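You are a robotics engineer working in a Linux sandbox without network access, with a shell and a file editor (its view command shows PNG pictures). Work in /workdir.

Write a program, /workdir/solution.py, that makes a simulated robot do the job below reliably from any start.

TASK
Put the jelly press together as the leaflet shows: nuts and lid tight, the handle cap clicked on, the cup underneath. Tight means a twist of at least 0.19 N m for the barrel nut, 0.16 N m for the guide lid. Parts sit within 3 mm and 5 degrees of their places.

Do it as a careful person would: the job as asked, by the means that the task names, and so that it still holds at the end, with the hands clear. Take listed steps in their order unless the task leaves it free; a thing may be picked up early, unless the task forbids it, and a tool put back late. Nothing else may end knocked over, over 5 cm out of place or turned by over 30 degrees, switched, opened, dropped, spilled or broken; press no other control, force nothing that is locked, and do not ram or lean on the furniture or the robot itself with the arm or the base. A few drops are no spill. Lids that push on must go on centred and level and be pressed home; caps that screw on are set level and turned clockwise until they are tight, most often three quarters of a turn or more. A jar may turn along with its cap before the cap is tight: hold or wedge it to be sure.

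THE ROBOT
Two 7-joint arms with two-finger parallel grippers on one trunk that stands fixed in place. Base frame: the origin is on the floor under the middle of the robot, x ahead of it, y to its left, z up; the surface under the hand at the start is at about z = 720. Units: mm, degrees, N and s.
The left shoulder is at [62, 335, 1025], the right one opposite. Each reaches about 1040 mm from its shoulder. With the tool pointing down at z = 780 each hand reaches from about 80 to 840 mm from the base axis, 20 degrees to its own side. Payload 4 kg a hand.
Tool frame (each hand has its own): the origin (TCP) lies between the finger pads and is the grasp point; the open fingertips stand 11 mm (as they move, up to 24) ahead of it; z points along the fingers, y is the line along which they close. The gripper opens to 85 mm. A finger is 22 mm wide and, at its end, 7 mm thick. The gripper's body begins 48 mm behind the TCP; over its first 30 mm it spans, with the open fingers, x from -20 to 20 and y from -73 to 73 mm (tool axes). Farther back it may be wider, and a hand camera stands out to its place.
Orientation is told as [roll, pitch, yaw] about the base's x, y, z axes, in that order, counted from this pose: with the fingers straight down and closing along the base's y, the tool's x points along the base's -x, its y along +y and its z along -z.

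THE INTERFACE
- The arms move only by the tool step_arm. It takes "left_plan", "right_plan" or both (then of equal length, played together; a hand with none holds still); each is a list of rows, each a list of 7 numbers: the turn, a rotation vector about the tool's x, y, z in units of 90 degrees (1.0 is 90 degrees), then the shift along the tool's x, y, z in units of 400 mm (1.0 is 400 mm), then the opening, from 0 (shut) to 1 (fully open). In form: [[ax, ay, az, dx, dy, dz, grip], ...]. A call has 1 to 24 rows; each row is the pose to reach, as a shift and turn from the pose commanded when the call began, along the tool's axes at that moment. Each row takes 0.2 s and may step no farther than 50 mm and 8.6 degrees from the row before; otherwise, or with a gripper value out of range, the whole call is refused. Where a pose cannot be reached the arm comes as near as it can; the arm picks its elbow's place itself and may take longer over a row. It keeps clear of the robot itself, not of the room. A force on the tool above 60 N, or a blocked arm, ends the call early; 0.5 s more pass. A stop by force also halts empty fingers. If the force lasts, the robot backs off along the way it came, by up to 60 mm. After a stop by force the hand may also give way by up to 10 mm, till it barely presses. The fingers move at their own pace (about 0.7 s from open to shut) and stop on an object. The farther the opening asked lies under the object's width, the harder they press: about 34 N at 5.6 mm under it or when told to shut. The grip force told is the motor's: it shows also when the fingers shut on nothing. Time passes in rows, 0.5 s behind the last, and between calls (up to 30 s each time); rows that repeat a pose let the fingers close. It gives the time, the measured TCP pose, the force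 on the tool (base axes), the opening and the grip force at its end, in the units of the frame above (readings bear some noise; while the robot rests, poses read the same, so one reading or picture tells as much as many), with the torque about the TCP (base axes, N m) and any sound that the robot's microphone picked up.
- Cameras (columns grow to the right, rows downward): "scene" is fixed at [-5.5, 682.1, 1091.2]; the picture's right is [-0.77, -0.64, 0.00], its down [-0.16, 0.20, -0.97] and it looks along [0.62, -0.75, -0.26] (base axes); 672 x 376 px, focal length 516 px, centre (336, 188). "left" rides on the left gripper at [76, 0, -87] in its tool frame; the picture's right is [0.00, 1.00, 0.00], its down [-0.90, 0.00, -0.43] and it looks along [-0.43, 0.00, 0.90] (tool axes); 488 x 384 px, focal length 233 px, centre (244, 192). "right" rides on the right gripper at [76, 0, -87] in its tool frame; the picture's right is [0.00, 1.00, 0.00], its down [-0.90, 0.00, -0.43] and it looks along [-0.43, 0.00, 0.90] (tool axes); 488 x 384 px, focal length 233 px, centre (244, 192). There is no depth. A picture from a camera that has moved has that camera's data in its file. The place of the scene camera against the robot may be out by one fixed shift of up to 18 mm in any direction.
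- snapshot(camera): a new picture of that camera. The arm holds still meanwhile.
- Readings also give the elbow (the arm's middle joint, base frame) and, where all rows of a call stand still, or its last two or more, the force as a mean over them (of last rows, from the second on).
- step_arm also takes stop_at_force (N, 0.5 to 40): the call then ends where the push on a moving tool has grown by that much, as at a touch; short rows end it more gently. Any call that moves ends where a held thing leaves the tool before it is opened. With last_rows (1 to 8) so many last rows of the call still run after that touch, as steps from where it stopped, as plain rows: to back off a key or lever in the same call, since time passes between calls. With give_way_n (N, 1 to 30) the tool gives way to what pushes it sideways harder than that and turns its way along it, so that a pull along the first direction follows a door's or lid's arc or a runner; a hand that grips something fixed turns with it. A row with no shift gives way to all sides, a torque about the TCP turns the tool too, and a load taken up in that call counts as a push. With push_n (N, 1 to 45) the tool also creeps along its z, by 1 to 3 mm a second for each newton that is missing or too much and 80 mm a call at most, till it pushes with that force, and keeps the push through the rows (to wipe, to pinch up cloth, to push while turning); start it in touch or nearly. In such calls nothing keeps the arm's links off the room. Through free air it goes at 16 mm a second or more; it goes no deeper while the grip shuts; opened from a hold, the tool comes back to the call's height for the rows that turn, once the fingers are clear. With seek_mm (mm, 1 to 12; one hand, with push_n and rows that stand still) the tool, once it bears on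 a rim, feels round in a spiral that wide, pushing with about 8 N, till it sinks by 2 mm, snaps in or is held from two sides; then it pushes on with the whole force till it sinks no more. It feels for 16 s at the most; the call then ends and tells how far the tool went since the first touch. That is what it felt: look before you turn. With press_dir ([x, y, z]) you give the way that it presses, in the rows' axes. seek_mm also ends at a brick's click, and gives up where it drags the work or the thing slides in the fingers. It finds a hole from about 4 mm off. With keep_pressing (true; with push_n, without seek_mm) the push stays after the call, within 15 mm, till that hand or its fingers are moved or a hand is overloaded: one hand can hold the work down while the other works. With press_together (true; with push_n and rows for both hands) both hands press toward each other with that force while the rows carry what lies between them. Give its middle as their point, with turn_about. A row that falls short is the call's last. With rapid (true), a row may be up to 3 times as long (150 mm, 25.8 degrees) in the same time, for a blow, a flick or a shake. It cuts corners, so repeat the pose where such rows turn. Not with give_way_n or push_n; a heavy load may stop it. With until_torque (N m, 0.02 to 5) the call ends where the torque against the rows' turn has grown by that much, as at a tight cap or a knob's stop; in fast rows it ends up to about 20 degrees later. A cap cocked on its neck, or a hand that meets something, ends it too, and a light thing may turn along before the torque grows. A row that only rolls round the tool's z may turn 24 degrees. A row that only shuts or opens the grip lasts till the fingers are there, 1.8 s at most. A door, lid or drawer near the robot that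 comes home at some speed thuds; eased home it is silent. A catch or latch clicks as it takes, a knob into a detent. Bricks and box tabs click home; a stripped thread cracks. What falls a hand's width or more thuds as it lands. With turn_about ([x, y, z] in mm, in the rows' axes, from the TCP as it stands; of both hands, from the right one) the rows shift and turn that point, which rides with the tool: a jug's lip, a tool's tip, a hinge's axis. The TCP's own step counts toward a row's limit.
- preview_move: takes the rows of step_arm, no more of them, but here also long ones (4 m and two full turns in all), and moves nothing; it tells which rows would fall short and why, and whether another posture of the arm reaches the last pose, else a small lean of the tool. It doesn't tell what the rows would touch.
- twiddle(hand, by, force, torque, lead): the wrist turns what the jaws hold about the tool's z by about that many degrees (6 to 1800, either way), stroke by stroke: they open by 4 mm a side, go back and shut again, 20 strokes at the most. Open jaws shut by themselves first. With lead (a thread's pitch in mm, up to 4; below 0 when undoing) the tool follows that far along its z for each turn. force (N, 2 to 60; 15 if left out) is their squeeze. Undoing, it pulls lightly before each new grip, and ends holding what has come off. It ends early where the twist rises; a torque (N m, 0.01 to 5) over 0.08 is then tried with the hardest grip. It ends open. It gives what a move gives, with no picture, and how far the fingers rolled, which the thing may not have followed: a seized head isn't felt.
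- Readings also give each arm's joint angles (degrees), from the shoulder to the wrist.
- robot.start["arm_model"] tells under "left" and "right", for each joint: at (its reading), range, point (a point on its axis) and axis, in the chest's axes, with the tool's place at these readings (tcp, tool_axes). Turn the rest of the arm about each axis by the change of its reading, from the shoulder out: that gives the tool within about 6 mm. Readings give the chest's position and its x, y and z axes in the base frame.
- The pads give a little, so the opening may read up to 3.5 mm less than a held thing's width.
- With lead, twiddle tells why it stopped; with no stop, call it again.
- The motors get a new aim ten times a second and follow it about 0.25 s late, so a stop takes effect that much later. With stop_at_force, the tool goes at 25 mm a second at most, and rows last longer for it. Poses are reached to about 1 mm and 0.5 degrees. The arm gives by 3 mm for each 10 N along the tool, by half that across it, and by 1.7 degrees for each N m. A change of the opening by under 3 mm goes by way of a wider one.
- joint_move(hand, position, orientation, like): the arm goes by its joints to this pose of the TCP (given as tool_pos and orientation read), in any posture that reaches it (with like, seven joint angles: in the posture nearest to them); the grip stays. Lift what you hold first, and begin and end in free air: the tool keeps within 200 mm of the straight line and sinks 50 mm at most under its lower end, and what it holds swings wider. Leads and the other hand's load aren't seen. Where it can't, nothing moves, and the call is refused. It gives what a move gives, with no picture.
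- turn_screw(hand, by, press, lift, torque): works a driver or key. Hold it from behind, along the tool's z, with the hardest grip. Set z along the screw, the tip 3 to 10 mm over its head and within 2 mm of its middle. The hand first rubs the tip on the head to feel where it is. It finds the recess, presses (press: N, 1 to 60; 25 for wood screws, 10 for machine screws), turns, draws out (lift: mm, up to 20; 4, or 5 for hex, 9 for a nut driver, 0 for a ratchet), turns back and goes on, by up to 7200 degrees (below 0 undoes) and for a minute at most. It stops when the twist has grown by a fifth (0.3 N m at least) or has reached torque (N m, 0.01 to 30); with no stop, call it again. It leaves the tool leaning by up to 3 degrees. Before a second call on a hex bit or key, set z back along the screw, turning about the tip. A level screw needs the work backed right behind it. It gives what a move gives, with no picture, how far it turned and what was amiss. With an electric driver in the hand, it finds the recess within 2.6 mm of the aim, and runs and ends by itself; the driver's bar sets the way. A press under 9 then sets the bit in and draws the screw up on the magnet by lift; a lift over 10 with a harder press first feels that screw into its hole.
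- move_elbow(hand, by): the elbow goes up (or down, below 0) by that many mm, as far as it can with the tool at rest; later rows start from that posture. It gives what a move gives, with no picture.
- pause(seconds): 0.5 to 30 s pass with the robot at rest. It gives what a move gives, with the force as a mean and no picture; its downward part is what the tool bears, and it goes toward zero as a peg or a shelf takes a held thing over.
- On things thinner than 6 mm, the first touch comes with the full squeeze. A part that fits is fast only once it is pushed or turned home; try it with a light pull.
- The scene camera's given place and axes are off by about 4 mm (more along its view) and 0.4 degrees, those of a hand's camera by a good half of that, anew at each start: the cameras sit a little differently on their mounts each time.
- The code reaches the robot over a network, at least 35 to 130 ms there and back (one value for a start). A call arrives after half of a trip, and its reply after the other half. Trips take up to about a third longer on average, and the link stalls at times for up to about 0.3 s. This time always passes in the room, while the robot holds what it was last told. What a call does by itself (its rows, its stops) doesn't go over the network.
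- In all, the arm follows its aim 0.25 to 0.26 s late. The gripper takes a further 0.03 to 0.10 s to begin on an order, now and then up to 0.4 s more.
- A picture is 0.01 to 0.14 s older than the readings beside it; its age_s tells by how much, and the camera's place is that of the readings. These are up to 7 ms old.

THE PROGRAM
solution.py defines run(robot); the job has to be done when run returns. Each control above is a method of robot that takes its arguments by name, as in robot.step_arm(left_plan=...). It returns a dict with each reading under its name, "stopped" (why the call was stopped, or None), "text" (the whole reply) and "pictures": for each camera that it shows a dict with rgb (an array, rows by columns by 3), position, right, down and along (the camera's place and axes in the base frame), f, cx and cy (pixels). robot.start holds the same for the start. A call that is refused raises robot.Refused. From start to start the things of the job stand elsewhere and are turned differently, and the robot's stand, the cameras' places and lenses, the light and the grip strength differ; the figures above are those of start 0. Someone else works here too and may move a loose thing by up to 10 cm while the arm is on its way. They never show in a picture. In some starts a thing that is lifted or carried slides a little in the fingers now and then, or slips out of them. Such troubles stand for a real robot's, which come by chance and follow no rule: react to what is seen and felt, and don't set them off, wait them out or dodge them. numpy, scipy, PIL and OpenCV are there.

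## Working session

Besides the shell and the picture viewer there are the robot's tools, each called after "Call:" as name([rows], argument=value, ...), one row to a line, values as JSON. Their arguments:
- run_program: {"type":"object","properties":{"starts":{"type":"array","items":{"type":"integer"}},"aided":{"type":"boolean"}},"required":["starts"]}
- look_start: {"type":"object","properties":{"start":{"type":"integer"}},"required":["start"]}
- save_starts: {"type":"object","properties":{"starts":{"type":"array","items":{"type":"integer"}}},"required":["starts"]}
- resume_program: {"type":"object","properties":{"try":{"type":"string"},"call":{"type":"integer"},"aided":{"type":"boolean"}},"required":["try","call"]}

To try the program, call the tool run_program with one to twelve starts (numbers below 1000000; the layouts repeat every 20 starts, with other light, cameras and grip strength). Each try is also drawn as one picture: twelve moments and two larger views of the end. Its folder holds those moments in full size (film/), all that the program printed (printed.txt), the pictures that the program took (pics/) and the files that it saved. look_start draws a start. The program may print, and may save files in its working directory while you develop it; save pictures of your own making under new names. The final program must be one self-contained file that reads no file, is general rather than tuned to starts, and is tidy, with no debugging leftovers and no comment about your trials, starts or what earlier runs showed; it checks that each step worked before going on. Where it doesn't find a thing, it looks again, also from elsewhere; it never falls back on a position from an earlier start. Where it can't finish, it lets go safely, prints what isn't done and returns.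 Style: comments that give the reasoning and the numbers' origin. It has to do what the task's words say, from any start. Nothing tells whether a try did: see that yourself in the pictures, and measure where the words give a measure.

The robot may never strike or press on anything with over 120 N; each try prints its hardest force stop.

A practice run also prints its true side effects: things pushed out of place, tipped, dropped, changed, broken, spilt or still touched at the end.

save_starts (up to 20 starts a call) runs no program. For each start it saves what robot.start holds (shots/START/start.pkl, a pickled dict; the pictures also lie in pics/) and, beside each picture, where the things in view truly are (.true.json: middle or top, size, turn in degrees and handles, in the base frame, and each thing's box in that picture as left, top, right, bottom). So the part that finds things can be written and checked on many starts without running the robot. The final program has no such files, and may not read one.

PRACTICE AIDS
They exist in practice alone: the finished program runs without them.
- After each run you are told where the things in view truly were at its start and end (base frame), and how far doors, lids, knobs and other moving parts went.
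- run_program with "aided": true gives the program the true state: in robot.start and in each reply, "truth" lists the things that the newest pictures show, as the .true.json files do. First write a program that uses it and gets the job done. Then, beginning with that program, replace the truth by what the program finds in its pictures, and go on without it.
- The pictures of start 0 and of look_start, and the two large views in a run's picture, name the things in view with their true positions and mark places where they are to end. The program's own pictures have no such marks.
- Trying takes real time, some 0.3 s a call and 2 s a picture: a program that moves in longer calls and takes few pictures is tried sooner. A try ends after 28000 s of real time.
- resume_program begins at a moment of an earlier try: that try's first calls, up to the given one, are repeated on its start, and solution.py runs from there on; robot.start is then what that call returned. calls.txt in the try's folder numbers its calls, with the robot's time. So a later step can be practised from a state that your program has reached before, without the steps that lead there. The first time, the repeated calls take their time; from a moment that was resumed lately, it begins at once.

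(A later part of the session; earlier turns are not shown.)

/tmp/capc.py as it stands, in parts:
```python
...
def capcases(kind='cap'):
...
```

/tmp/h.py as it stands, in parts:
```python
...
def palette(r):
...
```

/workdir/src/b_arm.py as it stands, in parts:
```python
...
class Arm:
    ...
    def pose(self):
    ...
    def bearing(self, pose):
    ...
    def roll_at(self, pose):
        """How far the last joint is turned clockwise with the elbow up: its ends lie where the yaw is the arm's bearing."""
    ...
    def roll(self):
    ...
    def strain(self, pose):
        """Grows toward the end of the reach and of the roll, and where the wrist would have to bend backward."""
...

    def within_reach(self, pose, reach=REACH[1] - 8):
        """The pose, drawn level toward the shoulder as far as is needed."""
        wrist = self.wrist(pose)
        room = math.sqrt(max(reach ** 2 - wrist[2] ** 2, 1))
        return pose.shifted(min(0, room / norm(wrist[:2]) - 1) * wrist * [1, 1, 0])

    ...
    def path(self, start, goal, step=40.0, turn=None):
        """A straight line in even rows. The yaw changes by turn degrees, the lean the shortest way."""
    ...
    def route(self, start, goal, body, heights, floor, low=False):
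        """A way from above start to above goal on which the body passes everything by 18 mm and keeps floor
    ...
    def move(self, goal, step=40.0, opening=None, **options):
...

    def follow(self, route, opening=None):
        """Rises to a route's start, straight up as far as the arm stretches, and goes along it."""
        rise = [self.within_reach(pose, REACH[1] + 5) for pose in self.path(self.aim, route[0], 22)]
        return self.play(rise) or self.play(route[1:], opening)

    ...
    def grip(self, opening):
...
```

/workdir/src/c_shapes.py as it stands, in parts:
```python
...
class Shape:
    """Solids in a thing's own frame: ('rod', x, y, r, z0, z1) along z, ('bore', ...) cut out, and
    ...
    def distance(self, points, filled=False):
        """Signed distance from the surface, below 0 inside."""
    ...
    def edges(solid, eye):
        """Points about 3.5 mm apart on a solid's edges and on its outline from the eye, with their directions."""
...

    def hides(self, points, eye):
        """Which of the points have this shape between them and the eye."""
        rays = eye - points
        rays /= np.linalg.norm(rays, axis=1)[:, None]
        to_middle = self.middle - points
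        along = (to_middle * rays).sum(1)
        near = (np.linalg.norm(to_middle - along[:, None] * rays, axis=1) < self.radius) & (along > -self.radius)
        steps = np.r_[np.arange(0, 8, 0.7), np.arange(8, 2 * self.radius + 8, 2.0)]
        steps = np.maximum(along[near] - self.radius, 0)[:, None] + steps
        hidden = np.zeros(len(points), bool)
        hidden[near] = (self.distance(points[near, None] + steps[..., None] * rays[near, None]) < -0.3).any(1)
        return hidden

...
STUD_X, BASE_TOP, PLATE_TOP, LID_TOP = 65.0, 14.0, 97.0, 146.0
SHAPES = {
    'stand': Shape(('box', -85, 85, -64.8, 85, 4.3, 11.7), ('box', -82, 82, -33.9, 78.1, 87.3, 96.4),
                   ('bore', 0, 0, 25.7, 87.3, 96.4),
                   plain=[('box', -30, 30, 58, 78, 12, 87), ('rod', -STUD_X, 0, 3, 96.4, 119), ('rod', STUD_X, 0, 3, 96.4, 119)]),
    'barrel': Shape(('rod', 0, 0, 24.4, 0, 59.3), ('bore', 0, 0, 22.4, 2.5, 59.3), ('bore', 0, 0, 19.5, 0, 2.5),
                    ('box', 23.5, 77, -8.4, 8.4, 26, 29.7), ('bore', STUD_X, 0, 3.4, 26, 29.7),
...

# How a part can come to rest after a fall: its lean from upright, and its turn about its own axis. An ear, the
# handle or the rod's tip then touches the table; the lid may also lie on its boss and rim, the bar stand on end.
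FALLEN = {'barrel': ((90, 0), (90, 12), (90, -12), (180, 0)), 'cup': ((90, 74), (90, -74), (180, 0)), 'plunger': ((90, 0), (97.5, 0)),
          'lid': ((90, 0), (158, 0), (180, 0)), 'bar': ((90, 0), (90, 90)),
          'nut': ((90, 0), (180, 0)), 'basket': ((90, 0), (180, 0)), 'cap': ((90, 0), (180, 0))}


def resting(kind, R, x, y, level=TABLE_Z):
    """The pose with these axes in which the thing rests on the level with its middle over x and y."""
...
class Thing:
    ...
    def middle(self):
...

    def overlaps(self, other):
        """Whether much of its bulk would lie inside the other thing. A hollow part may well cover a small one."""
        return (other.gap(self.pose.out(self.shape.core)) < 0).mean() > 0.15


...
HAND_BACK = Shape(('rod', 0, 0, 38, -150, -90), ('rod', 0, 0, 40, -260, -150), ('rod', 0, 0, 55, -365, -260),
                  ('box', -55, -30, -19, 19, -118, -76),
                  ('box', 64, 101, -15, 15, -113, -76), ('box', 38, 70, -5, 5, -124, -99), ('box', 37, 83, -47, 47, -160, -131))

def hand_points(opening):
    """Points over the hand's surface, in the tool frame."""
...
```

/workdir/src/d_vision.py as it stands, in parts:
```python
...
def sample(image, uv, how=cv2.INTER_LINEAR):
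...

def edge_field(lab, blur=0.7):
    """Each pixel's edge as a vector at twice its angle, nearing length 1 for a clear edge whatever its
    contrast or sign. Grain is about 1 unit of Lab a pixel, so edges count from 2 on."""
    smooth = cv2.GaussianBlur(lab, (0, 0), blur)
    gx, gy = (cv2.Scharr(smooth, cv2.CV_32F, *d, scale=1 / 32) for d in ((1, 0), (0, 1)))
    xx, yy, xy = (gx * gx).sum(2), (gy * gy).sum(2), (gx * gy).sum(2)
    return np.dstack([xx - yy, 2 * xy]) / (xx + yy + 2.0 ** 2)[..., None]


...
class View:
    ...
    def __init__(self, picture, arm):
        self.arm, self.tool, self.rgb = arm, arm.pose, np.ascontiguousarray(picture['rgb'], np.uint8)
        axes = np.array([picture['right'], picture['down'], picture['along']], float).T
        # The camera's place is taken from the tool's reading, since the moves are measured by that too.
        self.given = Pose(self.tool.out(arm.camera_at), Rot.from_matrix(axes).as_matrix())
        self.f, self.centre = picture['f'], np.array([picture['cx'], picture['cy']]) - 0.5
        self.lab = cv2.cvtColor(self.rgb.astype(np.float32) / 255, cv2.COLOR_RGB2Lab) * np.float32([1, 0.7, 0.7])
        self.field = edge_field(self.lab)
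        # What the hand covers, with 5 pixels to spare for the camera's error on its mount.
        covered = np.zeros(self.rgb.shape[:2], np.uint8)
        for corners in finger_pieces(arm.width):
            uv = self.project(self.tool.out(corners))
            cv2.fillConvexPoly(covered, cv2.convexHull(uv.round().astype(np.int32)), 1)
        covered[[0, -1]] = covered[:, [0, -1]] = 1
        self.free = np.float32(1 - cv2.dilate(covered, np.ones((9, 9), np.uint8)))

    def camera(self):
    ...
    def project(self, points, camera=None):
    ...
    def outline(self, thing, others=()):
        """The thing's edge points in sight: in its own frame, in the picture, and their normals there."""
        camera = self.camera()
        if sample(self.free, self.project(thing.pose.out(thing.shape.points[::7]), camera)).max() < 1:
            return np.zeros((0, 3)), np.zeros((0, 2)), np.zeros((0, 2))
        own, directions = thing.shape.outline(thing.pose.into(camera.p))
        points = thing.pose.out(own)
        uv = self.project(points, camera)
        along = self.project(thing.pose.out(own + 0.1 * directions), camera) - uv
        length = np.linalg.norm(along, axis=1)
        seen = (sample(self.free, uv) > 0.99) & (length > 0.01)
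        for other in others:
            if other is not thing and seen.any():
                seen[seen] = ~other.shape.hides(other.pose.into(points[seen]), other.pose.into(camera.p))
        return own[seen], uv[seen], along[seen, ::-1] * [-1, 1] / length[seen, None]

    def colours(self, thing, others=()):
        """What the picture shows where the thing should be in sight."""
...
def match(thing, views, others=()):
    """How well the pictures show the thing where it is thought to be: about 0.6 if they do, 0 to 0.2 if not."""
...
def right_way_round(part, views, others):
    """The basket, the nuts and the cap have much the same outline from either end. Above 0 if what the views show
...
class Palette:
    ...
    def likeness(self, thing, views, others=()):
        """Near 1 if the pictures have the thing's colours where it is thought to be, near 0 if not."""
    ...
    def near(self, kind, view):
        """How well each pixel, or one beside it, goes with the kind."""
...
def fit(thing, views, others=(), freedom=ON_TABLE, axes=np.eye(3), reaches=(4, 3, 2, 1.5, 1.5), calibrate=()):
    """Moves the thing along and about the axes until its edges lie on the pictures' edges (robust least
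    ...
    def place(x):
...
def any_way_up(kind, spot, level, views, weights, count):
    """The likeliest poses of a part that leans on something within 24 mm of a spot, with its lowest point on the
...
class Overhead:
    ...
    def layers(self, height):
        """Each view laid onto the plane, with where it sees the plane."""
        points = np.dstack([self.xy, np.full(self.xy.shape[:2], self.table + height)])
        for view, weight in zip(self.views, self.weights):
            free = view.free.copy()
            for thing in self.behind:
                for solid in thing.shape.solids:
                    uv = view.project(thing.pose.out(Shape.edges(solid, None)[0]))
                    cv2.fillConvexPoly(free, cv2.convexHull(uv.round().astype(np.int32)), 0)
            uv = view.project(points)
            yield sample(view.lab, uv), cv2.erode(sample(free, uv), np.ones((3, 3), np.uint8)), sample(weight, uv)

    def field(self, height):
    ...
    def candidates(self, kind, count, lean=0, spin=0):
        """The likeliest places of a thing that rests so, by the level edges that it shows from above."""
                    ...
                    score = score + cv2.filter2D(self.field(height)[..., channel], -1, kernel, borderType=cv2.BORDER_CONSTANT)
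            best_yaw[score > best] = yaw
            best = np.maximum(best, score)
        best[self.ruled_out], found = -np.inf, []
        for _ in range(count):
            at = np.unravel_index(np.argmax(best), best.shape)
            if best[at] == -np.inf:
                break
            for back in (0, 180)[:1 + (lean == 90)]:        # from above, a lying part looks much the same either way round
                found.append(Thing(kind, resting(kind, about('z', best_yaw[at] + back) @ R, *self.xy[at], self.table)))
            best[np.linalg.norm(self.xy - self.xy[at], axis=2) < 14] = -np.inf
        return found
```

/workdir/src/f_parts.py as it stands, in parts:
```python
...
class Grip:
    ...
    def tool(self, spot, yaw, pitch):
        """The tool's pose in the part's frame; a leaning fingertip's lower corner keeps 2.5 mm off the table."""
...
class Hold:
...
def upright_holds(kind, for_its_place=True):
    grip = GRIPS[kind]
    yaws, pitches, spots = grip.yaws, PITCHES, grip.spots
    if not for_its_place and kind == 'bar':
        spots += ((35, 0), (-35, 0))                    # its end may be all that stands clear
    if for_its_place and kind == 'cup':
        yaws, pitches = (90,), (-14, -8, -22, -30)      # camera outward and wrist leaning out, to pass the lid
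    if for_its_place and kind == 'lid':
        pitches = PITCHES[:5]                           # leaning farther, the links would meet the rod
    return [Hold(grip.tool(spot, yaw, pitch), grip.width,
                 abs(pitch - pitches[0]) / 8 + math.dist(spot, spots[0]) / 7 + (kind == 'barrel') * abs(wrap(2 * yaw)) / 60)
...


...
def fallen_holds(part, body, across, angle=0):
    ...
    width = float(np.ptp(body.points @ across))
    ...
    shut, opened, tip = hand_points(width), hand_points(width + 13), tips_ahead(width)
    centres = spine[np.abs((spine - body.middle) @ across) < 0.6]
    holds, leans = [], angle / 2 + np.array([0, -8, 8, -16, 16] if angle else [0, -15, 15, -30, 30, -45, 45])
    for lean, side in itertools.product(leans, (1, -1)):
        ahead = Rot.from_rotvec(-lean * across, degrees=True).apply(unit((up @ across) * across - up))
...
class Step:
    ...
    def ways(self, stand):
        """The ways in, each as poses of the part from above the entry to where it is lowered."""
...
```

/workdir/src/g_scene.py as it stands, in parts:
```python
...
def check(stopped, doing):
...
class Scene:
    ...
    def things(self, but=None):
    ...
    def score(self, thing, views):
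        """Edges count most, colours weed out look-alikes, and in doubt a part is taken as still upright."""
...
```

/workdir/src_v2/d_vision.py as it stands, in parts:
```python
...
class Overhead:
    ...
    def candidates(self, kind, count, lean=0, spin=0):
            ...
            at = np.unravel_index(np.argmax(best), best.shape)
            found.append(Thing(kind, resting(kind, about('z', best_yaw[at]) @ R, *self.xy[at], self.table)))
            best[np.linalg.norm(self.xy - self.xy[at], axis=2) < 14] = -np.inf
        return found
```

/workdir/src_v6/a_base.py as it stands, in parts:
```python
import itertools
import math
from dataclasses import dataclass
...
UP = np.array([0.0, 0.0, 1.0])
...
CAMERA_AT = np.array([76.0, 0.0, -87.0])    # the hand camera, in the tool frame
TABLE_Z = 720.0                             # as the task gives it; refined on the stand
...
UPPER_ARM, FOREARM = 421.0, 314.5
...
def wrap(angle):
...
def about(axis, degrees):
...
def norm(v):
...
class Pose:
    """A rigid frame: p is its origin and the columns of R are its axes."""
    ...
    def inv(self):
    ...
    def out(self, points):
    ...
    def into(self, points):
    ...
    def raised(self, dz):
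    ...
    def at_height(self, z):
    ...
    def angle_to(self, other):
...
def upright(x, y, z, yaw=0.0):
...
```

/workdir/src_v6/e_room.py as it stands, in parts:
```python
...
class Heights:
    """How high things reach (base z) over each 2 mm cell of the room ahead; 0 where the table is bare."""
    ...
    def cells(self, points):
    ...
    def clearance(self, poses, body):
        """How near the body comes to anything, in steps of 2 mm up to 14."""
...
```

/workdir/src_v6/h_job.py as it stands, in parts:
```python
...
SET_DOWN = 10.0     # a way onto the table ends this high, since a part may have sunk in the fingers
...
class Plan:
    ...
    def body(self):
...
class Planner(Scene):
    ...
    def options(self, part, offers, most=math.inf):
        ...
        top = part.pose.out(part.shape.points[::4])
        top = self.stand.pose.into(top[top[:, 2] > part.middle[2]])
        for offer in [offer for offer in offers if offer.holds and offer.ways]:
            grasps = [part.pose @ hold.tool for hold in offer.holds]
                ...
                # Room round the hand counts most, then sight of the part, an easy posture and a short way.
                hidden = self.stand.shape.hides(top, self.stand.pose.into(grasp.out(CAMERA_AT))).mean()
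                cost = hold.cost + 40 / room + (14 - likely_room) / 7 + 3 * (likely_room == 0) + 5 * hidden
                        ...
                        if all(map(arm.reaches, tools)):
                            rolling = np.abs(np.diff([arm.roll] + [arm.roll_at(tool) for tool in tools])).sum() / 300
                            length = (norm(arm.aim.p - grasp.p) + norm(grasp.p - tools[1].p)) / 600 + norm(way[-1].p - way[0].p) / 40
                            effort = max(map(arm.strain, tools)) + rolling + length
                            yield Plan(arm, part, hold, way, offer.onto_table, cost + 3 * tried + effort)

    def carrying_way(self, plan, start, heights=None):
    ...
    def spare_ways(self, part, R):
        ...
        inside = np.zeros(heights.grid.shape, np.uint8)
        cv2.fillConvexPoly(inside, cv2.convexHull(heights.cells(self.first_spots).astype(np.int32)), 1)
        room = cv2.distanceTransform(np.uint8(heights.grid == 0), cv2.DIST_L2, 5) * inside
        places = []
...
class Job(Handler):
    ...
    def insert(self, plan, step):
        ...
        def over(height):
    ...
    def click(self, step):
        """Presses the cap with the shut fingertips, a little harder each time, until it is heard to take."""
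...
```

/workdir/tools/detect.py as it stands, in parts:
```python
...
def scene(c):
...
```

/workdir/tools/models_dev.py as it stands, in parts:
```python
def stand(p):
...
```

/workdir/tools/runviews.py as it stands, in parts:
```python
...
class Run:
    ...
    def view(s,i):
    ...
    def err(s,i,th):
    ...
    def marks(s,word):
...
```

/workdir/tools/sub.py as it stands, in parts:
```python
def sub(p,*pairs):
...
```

```bash
cd /workdir; export OMP_NUM_THREADS=1 OPENBLAS_NUM_THREADS=1; cat > /tmp/nutc.py <<'E'
import sys; sys.path.insert(0,'/tmp')
from capc import *
from multiprocessing import Pool
C=capcases('nut')
C+=[dict(name='213',d='/workdir/runs/028_start213',kind='nut',truth=dict(centre=[607,23,732],tilt=90,foot_top_z=[720,744]),views=v,known=41,half=110) for v in (range(41,44),range(44,48))]
C+=[dict(name='217',d='/workdir/runs/028_start217',kind='nut',truth=dict(centre=[442,-30,732],tilt=90,foot_top_z=[720,744]),views=v,known=110,half=110) for v in (range(110,113),range(113,117))]
if __name__=='__main__':
    with Pool(2) as pool: R=pool.map(detect.one,C,2)
    for n,s,v,_ in R: print(n,s,v)
E
timeout 570 python3 /tmp/nutc.py
```

```text
23s1nut39 tilt 41 got 0 0.59 [ 2.  1. -2.] [0.26] 6s near
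23s1nut42c tilt 41 got 42 0.69 [ 0. -0.  1.] [0.41] 6s ok
23s11nut36 tilt 180 got 180 0.64 [-0.  0. -1.] [0.47] 6s ok
28s213nut41 tilt 90 got 0 0.35 [ 4.  1. -4.] [0.17] 10s near
28s213nut89 tilt 41 got 41 0.64 [ 1. -0. -0.] [0.41] 6s ok
28s213nut92c tilt 41 got 40 0.68 [0. 0. 0.] [0.34] 6s ok
28s214nut69 tilt 41 got 37 0.62 [ 0. -0. -0.] [0.51] 6s ok
28s214nut72c tilt 41 got 40 0.57 [ 0. -1.  0.] [0.25] 6s ok
28s215nut97 tilt 0 got 0 0.7 [ 0. -0.  0.] [0.32] 6s ok
28s215nut103c tilt 0 got 0 0.69 [ 0. -0.  0.] [0.37] 5s ok
28s215nut128 tilt 0 got 0 0.69 [0. 0. 0.] [0.31] 6s ok
28s215nut131c tilt 0 got 0 0.71 [-0.  0.  0.] [0.24] 6s ok
28s217nut30 tilt 180 got 180 0.63 [ 0. -0. -1.] [0.43] 6s ok
28s217nut33c tilt 180 got 180 0.6 [ 0. -0. -1.] [0.38] 6s ok
28s217nut110 tilt 90 got 0 0.42 [ 1.  3. -4.] [0.25] 8s near
28s217nut113c tilt 90 got 0 0.39 [ 1.  3. -4.] [0.25] 14s near
28s218nut56 tilt 0 got 0 0.76 [1. 0. 0.] [0.35] 4s ok
28s218nut59c tilt 0 got 0 0.77 [0. 1. 0.] [0.32] 3s ok
0nut1 tilt 0 got 0 0.79 [ 0. -0.  0.] [0.27] 3s ok
0nut2 tilt 0 got 0 0.72 [-0. -0.  0.] [0.24] 7s ok
14nut1 tilt 180 got 174 0.37 [0. 0. 1.] [0.28] 5s near
14nut1 tilt 180 got 180 0.5 [ 1.  1. -1.] [0.11] 7s ok
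14nut2 tilt 0 got 0 0.66 [ 0. -0.  0.] [0.6] 7s ok
3nut1 tilt 0 got 0 0.6 [-0.  0.  0.] [0.2] 7s ok
4nut1 tilt 180 got 180 0.57 [-0.  0. -1.] [0.15] 6s ok
4nut1 tilt 180 got 180 0.6 [ 1.  0. -1.] [0.05] 6s ok
213 tilt 90 got 0 0.35 [ 4.  1. -4.] [0.17] 9s near
213 tilt 90 got 0 0.39 [ 4.  1. -4.] [0.23] 13s near
217 tilt 90 got 0 0.42 [ 1.  3. -4.] [0.25] 7s near
217 tilt 90 got 0 0.39 [ 1.  3. -4.] [0.25] 15s near
```

```bash
cd /workdir; export OMP_NUM_THREADS=1 OPENBLAS_NUM_THREADS=1; cat > /tmp/n2.py <<'E'
import sys; sys.path.insert(0,'/tmp')
from nutc import *
for c in C[-4:]:
    sc,V=detect.scene(c); known=sc.things(); res=[]; t0=time.time()
    for y in range(0,360,30):
        t=S.Thing('nut',S.resting('nut',S.about('z',y)@S.about('x',90),*(np.array(c['truth']['centre'][:2])+[3,2]))); S.fit(t,V,known,reaches=(4,2.5,1.5,1.5)); res.append((round(sc.score(t,V),2),round(S.match(t,V,known),2),round(S.right_way_round(t,V,known),2),y,round(t.pose.yaw),t.middle.round(1)))
    print(c['name'],time.time()-t0); 
    for x in sorted(res,key=lambda x:-x[0])[:4]: print('  ',x)
E
python3 /tmp/n2.py
```

```text
213 1.1886284351348877
   (0.48, 0.37, 0.2, 90, 92, array([607.2,  23.8, 732.2]))
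   (0.19, 0.29, -0.15, 270, -89, array([612.5,  23.9, 732.2]))
   (0.11, 0.12, -0.14, 30, 38, array([609.7,  25.9, 732.2]))
   (0.1, 0.12, -0.2, 240, -119, array([609.8,  23.4, 732.2]))
213 1.351850986480713
   (0.62, 0.49, 0.19, 90, 92, array([607.1,  23.7, 732.2]))
   (0.23, 0.41, -0.2, 270, -88, array([612.4,  23.9, 732.2]))
   (0.19, 0.35, -0.2, 300, -78, array([611.8,  24.1, 732.2]))
   (0.18, 0.19, 0.15, 60, 70, array([608. ,  24.8, 732.2]))
217 0.9970571994781494
   (0.53, 0.4, 0.21, 150, 152, array([441.6, -30.1, 732.2]))
   (0.51, 0.38, 0.21, 120, 149, array([441.5, -29.8, 732.2]))
   (0.25, 0.36, -0.15, 330, -28, array([444.1, -25.3, 732.2]))
   (0.19, 0.21, -0.17, 240, -120, array([447.2, -28.6, 732.2]))
217 1.3606114387512207
   (0.58, 0.44, 0.2, 150, 153, array([441.8, -30.1, 732.2]))
   (0.57, 0.43, 0.2, 120, 147, array([441.7, -29.5, 732.2]))
   (0.32, 0.28, 0.1, 180, 168, array([442.7, -30.3, 732.2]))
   (0.24, 0.38, -0.17, 330, -28, array([444.3, -25.3, 732.2]))
```

```bash
cd /workdir; export OMP_NUM_THREADS=1 OPENBLAS_NUM_THREADS=1; cat > /tmp/e.py <<'E'
import sys; sys.path.insert(0,'tools')
from sub import sub
sub('d_vision.py',
('''            for back in (0, 180)[:1 + (lean == 90)]:        # from above, a lying part looks much the same either way round
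                found.append(Thing(kind, resting(kind, about('z', best_yaw[at] + back) @ R, *self.xy[at], self.table)))
''','''            found.append(Thing(kind, resting(kind, about('z', best_yaw[at]) @ R, *self.xy[at], self.table)))
            if lean == 90:      # from above, the bulk of a lying part looks much the same either way round
                bulk = Pose(found[-1].pose.out(UP * (shape.drawn[0][-2] + shape.drawn[0][-1]) / 2))
                found.append(Thing(kind, bulk @ upright(0, 0, 0, 180) @ bulk.inv() @ found[-1].pose))
'''))
E
python3 /tmp/e.py; timeout 570 python3 /tmp/nutc.py | grep -v "tilt 0 got 0"
```

```text
23s1nut39 tilt 41 got 0 0.59 [ 2.  1. -2.] [0.26] 6s near
23s1nut42c tilt 41 got 42 0.69 [ 0. -0.  1.] [0.41] 6s ok
23s11nut36 tilt 180 got 180 0.64 [-0.  0. -1.] [0.47] 6s ok
28s213nut41 tilt 90 got 0 0.35 [ 4.  1. -4.] [0.17] 11s near
28s213nut89 tilt 41 got 41 0.64 [ 1. -0. -0.] [0.41] 6s ok
28s213nut92c tilt 41 got 40 0.68 [0. 0. 0.] [0.34] 7s ok
28s214nut69 tilt 41 got 37 0.62 [ 0. -0. -0.] [0.51] 6s ok
28s214nut72c tilt 41 got 40 0.57 [ 0. -1.  0.] [0.25] 6s ok
28s217nut30 tilt 180 got 180 0.63 [ 0. -0. -1.] [0.43] 7s ok
28s217nut33c tilt 180 got 180 0.6 [ 0. -0. -1.] [0.38] 7s ok
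28s217nut110 tilt 90 got 90 0.53 [-0.  0.  0.] [0.42] 7s ok
28s217nut113c tilt 90 got 90 0.58 [-0.  0.  0.] [0.39] 8s ok
14nut1 tilt 180 got 174 0.37 [0. 0. 1.] [0.28] 5s near
14nut1 tilt 180 got 180 0.5 [ 1.  1. -1.] [0.11] 6s ok
4nut1 tilt 180 got 180 0.57 [-0.  0. -1.] [0.15] 6s ok
4nut1 tilt 180 got 180 0.6 [ 1.  0. -1.] [0.05] 6s ok
213 tilt 90 got 0 0.35 [ 4.  1. -4.] [0.17] 8s near
213 tilt 90 got 90 0.62 [0. 1. 0.] [0.39] 5s ok
217 tilt 90 got 90 0.53 [-0.  0.  0.] [0.42] 5s ok
217 tilt 90 got 90 0.58 [-0.  0.  0.] [0.39] 7s ok
```

```bash
cd /workdir; export OMP_NUM_THREADS=1 OPENBLAS_NUM_THREADS=1; cat > /tmp/e.py <<'E'
import sys; sys.path.insert(0,'tools')
from sub import sub
sub('c_shapes.py',
('''# How a part can come to rest after a fall: its lean from upright, and its turn about its own axis. An ear, the
# handle or the rod's tip then touches the table; the lid may also lie on its boss and rim, the bar stand on end.
FALLEN = {'barrel': ((90, 0), (90, 12), (90, -12), (180, 0)), 'cup': ((90, 74), (90, -74), (180, 0)), 'plunger': ((90, 0), (97.5, 0)),
          'lid': ((90, 0), (158, 0), (180, 0)), 'bar': ((90, 0), (90, 90)),
          'nut': ((90, 0), (180, 0)), 'basket': ((90, 0), (180, 0)), 'cap': ((90, 0), (180, 0))}
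''','''# How a part can come to rest after a fall: its lean from upright, and its turn about its own axis. An ear, the handle
# or the rod's tip then touches the table; the lid or a nut may also rest on its boss and rim, the bar stand on end.
FALLEN = {'barrel': ((90, 0), (90, 12), (90, -12), (180, 0)), 'cup': ((90, 74), (90, -74), (180, 0)),
          'plunger': ((90, 0), (97.5, 0)), 'lid': ((90, 0), (158, 0), (180, 0)), 'bar': ((90, 0), (90, 90)),
          'nut': ((41.5, 0), (90, 0), (180, 0)), 'basket': ((90, 0), (180, 0)), 'cap': ((90, 0), (180, 0))}
'''))
E
python3 /tmp/e.py; cat > /tmp/n3.py <<'E'
import sys; sys.path.insert(0,'/workdir/tools')
from cases import *
old=S.Shape(('rod', 0, 0, 12.15, 5.4, 15.1), ('rod', 0, 0, 8.4, 0.3, 5.4), ('bore', 0, 0, 3.1, 0.3, 15.1))
res={'old':[], 'new':[]}
for d in sorted(glob.glob('/workdir/runs/028_start*')+glob.glob('/workdir/runs/02[35]_start*'))[:22]:
    r=Run(d)
    for i,l in r.marks('sees nut'):
        v=r.view(i); th=r.things(i)
        n=min([t for t in th if t.kind=='nut'],key=lambda t:S.norm((t.pose.p-v.tool.p)[:2]))
        if n.fallen: continue
        for k,sh in (('old',old),('new',S.SHAPES['nut'])):
            t=S.Thing('nut',n.pose,sh); o=[x for x in th if x is not n]; S.fit(t,[v],o,reaches=(5,3,2,1.5)); e,T=r.err(i,t)
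            if T and S.norm(e)<5: res[k].append([*(e@v.tool.R)[:2],S.match(t,[v],o),v.tool.p[2]<790])
for k,a in res.items():
    a=np.array(a)
    for low in (0,1): b=a[a[:,3]==low]; print(k,low,len(b),b.mean(0).round(2),b.std(0).round(2),b[:,2].min().round(2))
E
timeout 500 python3 /tmp/n3.py; timeout 300 python3 /tmp/nutc.py | grep -v " ok"
```

```text
old 0 31 [0.08 0.   0.64 0.  ] [0.55 0.54 0.05 0.  ] 0.54
old 1 31 [-0.2   0.02  0.51  1.  ] [0.44 0.46 0.09 0.  ] 0.36
new 0 31 [0.11 0.   0.64 0.  ] [0.56 0.54 0.05 0.  ] 0.54
new 1 31 [-0.05  0.01  0.52  1.  ] [0.44 0.45 0.09 0.  ] 0.36
28s213nut41 tilt 90 got 0 0.35 [ 4.  1. -4.] [0.17] 11s near
14nut1 tilt 180 got 174 0.37 [0. 0. 1.] [0.28] 7s near
213 tilt 90 got 0 0.35 [ 4.  1. -4.] [0.17] 10s near
```

```bash
cd /workdir; export OMP_NUM_THREADS=1 OPENBLAS_NUM_THREADS=1; for k in plunger lid cap cup; do timeout 280 python3 tools/detect.py $k; done 2>&1 | tail -40
```

```text
13 ok 13 scores [0.6   0.672 0.71  0.782]
19 ok 19 scores [0.58 0.63 0.89 1.15]
1 ok 1 scores [0.56 0.56 0.56 0.56]
```

```bash
cd /workdir; export OMP_NUM_THREADS=1 OPENBLAS_NUM_THREADS=1; (python3 tools/detect.py cap > /tmp/cap.txt 2>&1; python3 tools/detect.py lid > /tmp/lid.txt 2>&1) & 
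cat build.py; python3 build.py final; awk 'length>120{print FILENAME":"FNR": "length}' solution.py | wc -l;  awk 'length>120 && !/#D$/{print FILENAME":"FNR": "$0}' src/[a-h]_*.py; python3 -m pyflakes solution.py 2>&1 | head
```

```text
import glob, sys, re
final = 'final' in sys.argv
extra = [a for a in sys.argv[1:] if a.endswith('.py')]
files = sorted(f for f in glob.glob('/workdir/src/*.py') if f.split('/')[-1][0] in 'abcdefghij')
if not final: files += ['/workdir/src/z_debug.py'] + extra
src = ''.join(open(f).read() for f in files)
if final: src = ''.join(l for l in src.splitlines(True) if not l.rstrip().endswith('#D'))
compile(src, 'solution.py', 'exec')
open('/workdir/solution.py', 'w').write(src); print(len(src.splitlines()), 'lines')
1838 lines
41
src/b_arm.py:58:         """How far the last joint is turned clockwise with the elbow up: its ends lie where the yaw is the arm's bearing."""
src/b_arm.py:79:         forearm = math.asin(z / stretch) - math.acos((stretch ** 2 + FOREARM ** 2 - UPPER_ARM ** 2) / (2 * stretch * FOREARM))
src/b_arm.py:111:                 rows = math.ceil(max(norm(poses[0].p - at.p) / 48, at.angle_to(poses[0]) / 8.4))     # the limits of a row
src/b_arm.py:129:         count = max(1, math.ceil(norm(goal.p - start.p) / step), math.ceil(math.hypot(turn, start.angle_to(level)) / 7.5))
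src/c_shapes.py:86:         if self.dark:       # on the silhouette, the way on behind the point is free too; corners blur, so they are left out
src/c_shapes.py:88:             seen &= ~self.hides(points, points + rays) & (np.abs((rays * directions).sum(1)) < 0.8 * np.linalg.norm(rays, axis=1))
src/c_shapes.py:98:                    plain=[('box', -30, 30, 58, 78, 12, 87), ('rod', -STUD_X, 0, 3, 96.4, 119), ('rod', STUD_X, 0, 3, 96.4, 119)]),
src/c_shapes.py:109:     'cup': Shape(('rod', 0, 0, 28.4, 1.2, 41.5), ('bore', 0, 0, 25.3, 3, 41.5), ('box', -6.3, 6.3, -81.1, -27.8, 27.6, 38.6)),
src/c_shapes.py:111: REPEATS = {'stand': 360, 'cup': 360, 'barrel': 180, 'bar': 180}     # the turn after which it looks the same; others are round
src/c_shapes.py:161:     outer = [(half + 2, tip - 30), (half + 18, tip - 28), (half + 32, tip - 38), (63 + half / 4, -70), (60, -90), (30, -80)]
src/c_shapes.py:171:                   ('box', 64, 101, -15, 15, -113, -76), ('box', 38, 70, -5, 5, -124, -99), ('box', 37, 83, -47, 47, -160, -131))
src/d_vision.py:133:                 all(other.shape.hides(other.pose.into(spots[-1]), other.pose.into(camera)).mean() < 0.3 for other in others):
src/d_vision.py:197:         return np.concatenate([((view.project(thing.pose.out(own)) - uv) * normals).sum(1) for view, own, uv, normals in found])
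src/d_vision.py:297:                     score = score + cv2.filter2D(self.field(height)[..., channel], -1, kernel, borderType=cv2.BORDER_CONSTANT)
src/e_room.py:21:             sound = (np.linalg.norm(p - q, axis=1) < 2.5) & (cos < math.cos(math.radians(12))) & (s > 80) & (t > 80) & (s < 800)
src/e_room.py:57:                 cv2.fillConvexPoly(patch, cv2.convexHull(self.cells(points).round().astype(np.int32)), points[:, 2].max())
src/e_room.py:104:             bare |= (seen > 0.99) & (light > 0.5) & (np.linalg.norm(lab[..., 1:] - light[..., None] * table[1:], axis=2) < 3)
src/f_parts.py:58:                  abs(pitch - pitches[0]) / 8 + math.dist(spot, spots[0]) / 7 + (kind == 'barrel') * abs(wrap(2 * yaw)) / 60)
src/f_parts.py:95:         for point, beyond, beside in itertools.product(centres[::math.ceil(len(centres) / 15)], (0, 2, 4, 7, 11), (0, 5, -5)):
src/f_parts.py:101:                 found.append((20 / len(pinched) + norm(pinched.mean(0) - part.shape.core.mean(0)) / 20 + (abs(beside) - beyond) / 20, tool))
src/f_parts.py:107:                 swept = tool.out(opened) + np.array([rise * pose.R[2] for pose in (before, after) for rise in range(0, 60, 6)])[:, None]
src/f_parts.py:119:     bodies = [Shape(solid) for solid in part.shape.drawn[:2 if part.kind == 'plunger' else 1]]      # its head or its rod
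src/g_scene.py:43:         return arm.route(arm.aim, goal, hand_points(opening), Heights(self.likely_room, self.things()), max([70, *tops]) + 25)
src/g_scene.py:93:             first, stations = np.clip(arm.sign * (along - bearing) % 90, 15, 75), [(95, centre[2] - TABLE_Z + 100, -10)] * 4
src/g_scene.py:168:         score = match(thing, views, known) * math.sqrt(self.palette.likeness(thing, views, known)) + 0.03 * (not thing.fallen)
src/g_scene.py:185:                 for thing in itertools.chain(*(overhead.candidates(kind, 3, *rest) for rest in ((0, 0), *FALLEN[kind]))):
src/g_scene.py:191:             for enough in (0.75, 0.45, 0.45):       # unless one of these is plainly right, it may lean on something near them
src/g_scene.py:203:         clearest = sorted(views, key=lambda view: -len(view.colours(rest, known)) / norm(view.camera().p - rest.middle))[:4]
src/g_scene.py:204:         guesses = any_way_up(rest.kind, rest.middle, level, clearest, [self.palette.near(rest.kind, view) for view in clearest], 10)
src/h_job.py:46:         """The plans among the offers that the arms reach and that leave the hand room, with so many ways to a hold at most."""
src/h_job.py:47:         everything, *maps = (Heights(room, self.things(part)) for room in (self.likely_room, self.room, self.likely_room))
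src/h_job.py:74:                             length = (norm(arm.aim.p - grasp.p) + norm(grasp.p - tools[1].p)) / 600 + norm(way[-1].p - way[0].p) / 40
src/h_job.py:88:         """The best option whose whole way is in reach, or None. The robot is asked twice at most about a hold and arm."""
src/h_job.py:117:         return [[pose.raised(SET_DOWN)] for pose, room in zip(places, heights.clearance(places, part.shape.points)) if room > 10]
src/h_job.py:179:         check(arm.move(grasp.at_height(arm.aim.p[2])) or arm.move(grasp, 10, stop_at_force=5), f'reaching for the {part.kind}')
src/h_job.py:291:         guesses = [Thing(step.kind, step.place(self.stand.pose, height) @ upright(0, y, 0, yaw)) for height, y, yaw in tries]
src/h_job.py:297:         if match(seen, views, others) > 0.3 and (step.kind != 'basket' or self.palette.likeness(seen, views, others) > 0.3):
src/h_job.py:302:         """Looks round where a part went missing, then round the stand, then farther out, where a round part may roll."""
src/h_job.py:431:             check(arm.move(start.at_height(arm.aim.p[2])) or arm.move(start, 4, stop_at_force=5), f'taking the {step.kind} again')
src/h_job.py:470:         holds = [(x, 0, yaw, 0) for x in (28, -28) for yaw in grip.yaws] if seen.kind == 'bar' else [(*grip.spots[0], 90, -22)]
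src/h_job.py:475:         arm, grasp = min(options, key=lambda option: option[0].strain(option[1]) + abs(option[0].roll_at(option[1])) / 180)
python3.13: No module named pyflakes
```

```bash
cd /workdir; cat > /tmp/e.py <<'E'
import sys; sys.path.insert(0,'tools')
from sub import sub
sub('a_base.py',('import itertools\n','''"""Puts the jelly press together in the leaflet's order: barrel, nuts, basket, plunger, lid, bar, cap, cup.

The hands' cameras find the stand and the parts by fitting the edges of simple solids to several pictures. For each
part a planner picks the arm, the hold and the way. The part is lowered by touch and then looked at in its place; nuts
and lid are screwed down to a set twist, and the cap is pressed until it is heard to click. A part that has been moved
or has slipped is searched for, and stood up again if it has fallen over.

Units are mm, degrees, N and N m; poses are in the base frame unless it says otherwise.
"""
import itertools
'''))
sub('b_arm.py',
('''"""How far the last joint is turned clockwise with the elbow up: its ends lie where the yaw is the arm's bearing."""''',
 '''"""How far the last joint is turned clockwise with the elbow up; it ends where the yaw is the arm's bearing."""'''),
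('''        forearm = math.asin(z / stretch) - math.acos((stretch ** 2 + FOREARM ** 2 - UPPER_ARM ** 2) / (2 * stretch * FOREARM))
''','''        at_wrist = math.acos((stretch ** 2 + FOREARM ** 2 - UPPER_ARM ** 2) / (2 * stretch * FOREARM))
        forearm = math.asin(z / stretch) - at_wrist
'''),
('''                rows = math.ceil(max(norm(poses[0].p - at.p) / 48, at.angle_to(poses[0]) / 8.4))     # the limits of a row
''','''                rows = math.ceil(max(norm(poses[0].p - at.p) / 48, at.angle_to(poses[0]) / 8.4))     # a row's limits
'''),
('''        count = max(1, math.ceil(norm(goal.p - start.p) / step), math.ceil(math.hypot(turn, start.angle_to(level)) / 7.5))
''','''        count = math.ceil(max(1, norm(goal.p - start.p) / step, math.hypot(turn, start.angle_to(level)) / 7.5))
'''))
sub('c_shapes.py',
('''        if self.dark:       # on the silhouette, the way on behind the point is free too; corners blur, so they are left out
            rays = points - eye
            seen &= ~self.hides(points, points + rays) & (np.abs((rays * directions).sum(1)) < 0.8 * np.linalg.norm(rays, axis=1))
''','''        if self.dark:
            # On the silhouette, the way on behind the point is free too. Corners blur, so they are left out.
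            rays = points - eye
            seen &= ~self.hides(points, points + rays)
            seen &= np.abs((rays * directions).sum(1)) < 0.8 * np.linalg.norm(rays, axis=1)
'''),
('''                   plain=[('box', -30, 30, 58, 78, 12, 87), ('rod', -STUD_X, 0, 3, 96.4, 119), ('rod', STUD_X, 0, 3, 96.4, 119)]),
''','''                   plain=[('box', -30, 30, 58, 78, 12, 87),
                          ('rod', -STUD_X, 0, 3, 96.4, 119), ('rod', STUD_X, 0, 3, 96.4, 119)]),
'''),
('''('bore', 0, 0, 25.3, 3, 41.5), ('box', -6.3,''','''('bore', 0, 0, 25.3, 3, 41.5),
                 ('box', -6.3,'''),
('''REPEATS = {'stand': 360, 'cup': 360, 'barrel': 180, 'bar': 180}     # the turn after which it looks the same; others are round


''','''
# The turn after which a thing looks the same; the others are round.
REPEATS = {'stand': 360, 'cup': 360, 'barrel': 180, 'bar': 180}

'''),
('''(half + 32, tip - 38), (63 + half / 4, -70), (60, -90), (30, -80)]''','''(half + 32, tip - 38),
             (63 + half / 4, -70), (60, -90), (30, -80)]'''),
('''('box', -55, -30, -19, 19, -118, -76),
                  ('box', 64, 101, -15, 15, -113, -76), ('box', 38,''','''('box', -55, -30, -19, 19, -118, -76), ('box', 64, 101, -15, 15, -113, -76),
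                  ('box', 38,'''))
sub('d_vision.py',
('''        if outward * eye[2] > 0.5 * norm(eye) and sample(view.free, uv).min() > 0.99 and \\
                all(other.shape.hides(other.pose.into(spots[-1]), other.pose.into(camera)).mean() < 0.3 for other in others):
''','''        facing = outward * eye[2] > 0.5 * norm(eye) and sample(view.free, uv).min() > 0.99
        if facing and all(other.hides(spots[-1], camera).mean() < 0.3 for other in others):
'''),
('''        for other in others:
            if other is not thing and seen.any():
                seen[seen] = ~other.shape.hides(other.pose.into(points[seen]), other.pose.into(camera.p))
        return own[seen]''','''        for other in others:
            if other is not thing and seen.any():
                seen[seen] = ~other.hides(points[seen], camera.p)
        return own[seen]'''),
('''                seen[seen] = ~other.shape.hides(other.pose.into(points[seen]), other.pose.into(camera.p))
        return sample''','''                seen[seen] = ~other.hides(points[seen], camera.p)
        return sample'''),
('''.sum(1) for view, own, uv, normals in found])''','''.sum(1)
                               for view, own, uv, normals in found])'''),
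('''                    score = score + cv2.filter2D(self.field(height)[..., channel], -1, kernel, borderType=cv2.BORDER_CONSTANT)
''','''                    edges = self.field(height)[..., channel]
                    score = score + cv2.filter2D(edges, -1, kernel, borderType=cv2.BORDER_CONSTANT)
'''))
sub('c_shapes.py',('''    def overlaps(self, other):''','''    def hides(self, points, eye):
        return self.shape.hides(self.pose.into(points), self.pose.into(eye))

    def overlaps(self, other):'''))
sub('e_room.py',
('''            sound = (np.linalg.norm(p - q, axis=1) < 2.5) & (cos < math.cos(math.radians(12))) & (s > 80) & (t > 80) & (s < 800)
            points.append((p + q)[sound] / 2)
''','''            crossing = (np.linalg.norm(p - q, axis=1) < 2.5) & (cos < math.cos(math.radians(12)))
            points.append((p + q)[crossing & (s > 80) & (t > 80) & (s < 800)] / 2)
'''),
('''                cv2.fillConvexPoly(patch, cv2.convexHull(self.cells(points).round().astype(np.int32)), points[:, 2].max())
''','''                fill_hull(patch, self.cells(points), points[:, 2].max())
'''),
('''            bare |= (seen > 0.99) & (light > 0.5) & (np.linalg.norm(lab[..., 1:] - light[..., None] * table[1:], axis=2) < 3)
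''','''            off_hue = np.linalg.norm(lab[..., 1:] - light[..., None] * table[1:], axis=2)
            bare |= (seen > 0.99) & (light > 0.5) & (off_hue < 3)
'''))
sub('d_vision.py',
('''def edge_field(''','''def fill_hull(image, uv, value):
    cv2.fillConvexPoly(image, cv2.convexHull(uv.round().astype(np.int32)), value)


def edge_field('''),
('''            uv = self.project(self.tool.out(corners))
            cv2.fillConvexPoly(covered, cv2.convexHull(uv.round().astype(np.int32)), 1)
''','''            fill_hull(covered, self.project(self.tool.out(corners)), 1)
'''),
('''                    uv = view.project(thing.pose.out(Shape.edges(solid, None)[0]))
                    cv2.fillConvexPoly(free, cv2.convexHull(uv.round().astype(np.int32)), 0)
''','''                    fill_hull(free, view.project(thing.pose.out(Shape.edges(solid, None)[0])), 0)
'''))
sub('f_parts.py',
('''                 abs(pitch - pitches[0]) / 8 + math.dist(spot, spots[0]) / 7 + (kind == 'barrel') * abs(wrap(2 * yaw)) / 60)
''','''                 abs(pitch - pitches[0]) / 8 + math.dist(spot, spots[0]) / 7 + skew_cost * abs(wrap(2 * yaw)))
'''),
('''    return [Hold(grip.tool(spot, yaw, pitch), grip.width,''','''    skew_cost = 1 / 60 if kind == 'barrel' else 0
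    return [Hold(grip.tool(spot, yaw, pitch), grip.width,'''),
('''    centres = spine[np.abs((spine - body.middle) @ across) < 0.6]
''','''    centres = spine[np.abs((spine - body.middle) @ across) < 0.6]
    centres = centres[::math.ceil(len(centres) / 15)]
'''),
('''itertools.product(centres[::math.ceil(len(centres) / 15)], (0''','''itertools.product(centres, (0'''),
('''                found.append((20 / len(pinched) + norm(pinched.mean(0) - part.shape.core.mean(0)) / 20 + (abs(beside) - beyond) / 20, tool))
''','''                off_middle = norm(pinched.mean(0) - part.shape.core.mean(0))
                found.append((20 / len(pinched) + (off_middle + abs(beside) - beyond) / 20, tool))
'''),
('''                swept = tool.out(opened) + np.array([rise * pose.R[2] for pose in (before, after) for rise in range(0, 60, 6)])[:, None]
                if part.shape.distance(swept, filled=True).min() > 3:
''','''                rises = np.array([rise * pose.R[2] for pose in (before, after) for rise in range(0, 60, 6)])
                if part.shape.distance(tool.out(opened) + rises[:, None], filled=True).min() > 3:
'''),
('''    bodies = [Shape(solid) for solid in part.shape.drawn[:2 if part.kind == 'plunger' else 1]]      # its head or its rod
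''','''    bodies = [Shape(solid) for solid in part.shape.drawn[:2 if part.kind == 'plunger' else 1]]      # head or rod
'''))
sub('g_scene.py',
('''        return arm.route(arm.aim, goal, hand_points(opening), Heights(self.likely_room, self.things()), max([70, *tops]) + 25)
''','''        heights = Heights(self.likely_room, self.things())
        return arm.route(arm.aim, goal, hand_points(opening), heights, max([70, *tops]) + 25)
'''),
('''            first, stations = np.clip(arm.sign * (along - bearing) % 90, 15, 75), [(95, centre[2] - TABLE_Z + 100, -10)] * 4
''','''            first = np.clip(arm.sign * (along - bearing) % 90, 15, 75)
            stations = [(95, centre[2] - TABLE_Z + 100, -10)] * 4
'''),
('''        score = match(thing, views, known) * math.sqrt(self.palette.likeness(thing, views, known)) + 0.03 * (not thing.fallen)
''','''        score = match(thing, views, known) * math.sqrt(self.palette.likeness(thing, views, known))
        score += 0 if thing.fallen else 0.03
'''),
('''                for thing in itertools.chain(*(overhead.candidates(kind, 3, *rest) for rest in ((0, 0), *FALLEN[kind]))):
''','''                guesses = [overhead.candidates(kind, 3, *rest) for rest in ((0, 0), *FALLEN[kind])]
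                for thing in itertools.chain(*guesses):
'''),
('''            for enough in (0.75, 0.45, 0.45):       # unless one of these is plainly right, it may lean on something near them
''','''            for enough in (0.75, 0.45, 0.45):       # unless one is plainly right, it may lean on something near one
'''),
('''        clearest = sorted(views, key=lambda view: -len(view.colours(rest, known)) / norm(view.camera().p - rest.middle))[:4]
        guesses = any_way_up(rest.kind, rest.middle, level, clearest, [self.palette.near(rest.kind, view) for view in clearest], 10)
''','''        clearest = sorted(views, key=lambda v: -len(v.colours(rest, known)) / norm(v.camera().p - rest.middle))[:4]
        weights = [self.palette.near(rest.kind, view) for view in clearest]
        guesses = any_way_up(rest.kind, rest.middle, level, clearest, weights, 10)
'''))
sub('h_job.py',
('''"""The plans among the offers that the arms reach and that leave the hand room, with so many ways to a hold at most."""
        everything, *maps = (Heights(room, self.things(part)) for room in (self.likely_room, self.room, self.likely_room))
''','''"""The plans among the offers that the arms reach and that leave the hand room; most limits a hold's ways."""
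        others = self.things(part)
        everything, *maps = (Heights(room, others) for room in (self.likely_room, self.room, self.likely_room))
'''),
('''                            rolling = np.abs(np.diff([arm.roll] + [arm.roll_at(tool) for tool in tools])).sum() / 300
                            length = (norm(arm.aim.p - grasp.p) + norm(grasp.p - tools[1].p)) / 600 + norm(way[-1].p - way[0].p) / 40
                            effort = max(map(arm.strain, tools)) + rolling + length
                            yield Plan(arm, part, hold, way, offer.onto_table, cost + 3 * tried + effort)
''','''                            effort = arm.effort(tools) + norm(way[-1].p - way[0].p) / 40
                            yield Plan(arm, part, hold, way, offer.onto_table, cost + 3 * tried + effort)
'''),
('''"""The best option whose whole way is in reach, or None. The robot is asked twice at most about a hold and arm."""''',
 '''"""The best option whose whole way is in reach, or None. The robot is asked twice at most for a hold and arm."""'''),
('''        cv2.fillConvexPoly(inside, cv2.convexHull(heights.cells(self.first_spots).astype(np.int32)), 1)
''','''        fill_hull(inside, heights.cells(self.first_spots), 1)
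'''),
('''        return [[pose.raised(SET_DOWN)] for pose, room in zip(places, heights.clearance(places, part.shape.points)) if room > 10]
''','''        gaps = heights.clearance(places, part.shape.points)
        return [[pose.raised(SET_DOWN)] for pose, gap in zip(places, gaps) if gap > 10]
'''),
('''        check(arm.move(grasp.at_height(arm.aim.p[2])) or arm.move(grasp, 10, stop_at_force=5), f'reaching for the {part.kind}')
''','''        check(arm.come_down(grasp, 10), f'reaching for the {part.kind}')
'''),
('''        guesses = [Thing(step.kind, step.place(self.stand.pose, height) @ upright(0, y, 0, yaw)) for height, y, yaw in tries]
''','''        guesses = [Thing(step.kind, step.place(self.stand.pose, z) @ upright(0, y, 0, yaw)) for z, y, yaw in tries]
'''),
('''        if match(seen, views, others) > 0.3 and (step.kind != 'basket' or self.palette.likeness(seen, views, others) > 0.3):
            return seen
        return None
''','''        coloured = step.kind != 'basket' or self.palette.likeness(seen, views, others) > 0.3
        return seen if coloured and match(seen, views, others) > 0.3 else None
'''),
('''"""Looks round where a part went missing, then round the stand, then farther out, where a round part may roll."""''',
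 '''"""Looks round where a part went missing, then round the stand, then farther out, where it may have rolled."""'''),
('''            check(arm.move(start.at_height(arm.aim.p[2])) or arm.move(start, 4, stop_at_force=5), f'taking the {step.kind} again')
''','''            check(arm.come_down(start, 4), f'taking the {step.kind} again')
'''),
('''        holds = [(x, 0, yaw, 0) for x in (28, -28) for yaw in grip.yaws] if seen.kind == 'bar' else [(*grip.spots[0], 90, -22)]
        grasps = [seen.pose @ grip.tool((x, y), yaw, pitch) for x, y, yaw, pitch in holds]
''','''        holds = itertools.product(((28, 0), (-28, 0)), grip.yaws, [0]) if seen.kind == 'bar' else \\
            [(grip.spots[0], 90, -22)]
        grasps = [seen.pose @ grip.tool(*hold) for hold in holds]
'''),
('''        arm, grasp = min(options, key=lambda option: option[0].strain(option[1]) + abs(option[0].roll_at(option[1])) / 180)
''','''        arm, grasp = min(options, key=lambda option: option[0].effort(option[1:]))
'''))
sub('b_arm.py',
('''    def within_reach(self''','''    def effort(self, poses):
        """The cost of going through the poses: the worst strain, the rolling, and the way to the first two."""
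        rolls = [self.roll] + [self.roll_at(pose) for pose in poses]
        way = np.diff([pose.p for pose in (self.aim, *poses[:2])], axis=0)
        return max(map(self.strain, poses)) + np.abs(np.diff(rolls)).sum() / 300 + sum(map(norm, way)) / 600

    def within_reach(self'''),
('''    def follow(self, route''','''    def come_down(self, goal, step):
        """Goes level to above the goal, then down to it unless it touches something."""
        return self.move(goal.at_height(self.aim.p[2])) or self.move(goal, step, stop_at_force=5)

    def follow(self, route'''))
sub('h_job.py',('''        top = self.stand.pose.into(top[top[:, 2] > part.middle[2]])
''','''        top = top[top[:, 2] > part.middle[2]]
'''),('''self.stand.shape.hides(top, self.stand.pose.into(grasp.out(CAMERA_AT))).mean()''','''self.stand.hides(top, grasp.out(CAMERA_AT)).mean()'''))
E
python3 /tmp/e.py; python3 build.py final; awk 'length>120{print FILENAME":"FNR": "$0}' solution.py; grep -nE "note\(|keep\(|off_truth|re\.|DEV" solution.py | head; cat /tmp/cap.txt /tmp/lid.txt
```

```text
1880 lines
202:        lost = reply['stopped'] or norm(here.p - target.p) > 3.0 or here.angle_to(target) > 1.5
290:            if norm((goal.p - here.p)[:2]) < 0.4 and here.angle_to(goal) < 0.5:
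293:            self.move(Pose(self.aim.p + half.p - here.p, half.R @ here.R.T @ self.aim.R))
570:        """The thing's edge points in sight: in its own frame, in the picture, and their normals there."""
870:    """How high things reach (base z) over each 2 mm cell of the room ahead; 0 where the table is bare."""
886:        """How far each point is from the nearest stretch of bare table that is 30 mm wide or more."""
917:        sure.grid[behind] = TABLE_Z + np.minimum(slope * y[behind], 275)
931:    likely.grid = np.maximum(sure.grid, np.float32(other) * (TABLE_Z + 80))
1035:                off_middle = norm(pinched.mean(0) - part.shape.core.mean(0))
1051:    """The holds by which a part can be set down on the table, each list with the part's axes there."""
19 ok 19 scores [0.58 0.63 0.89 1.15]
```

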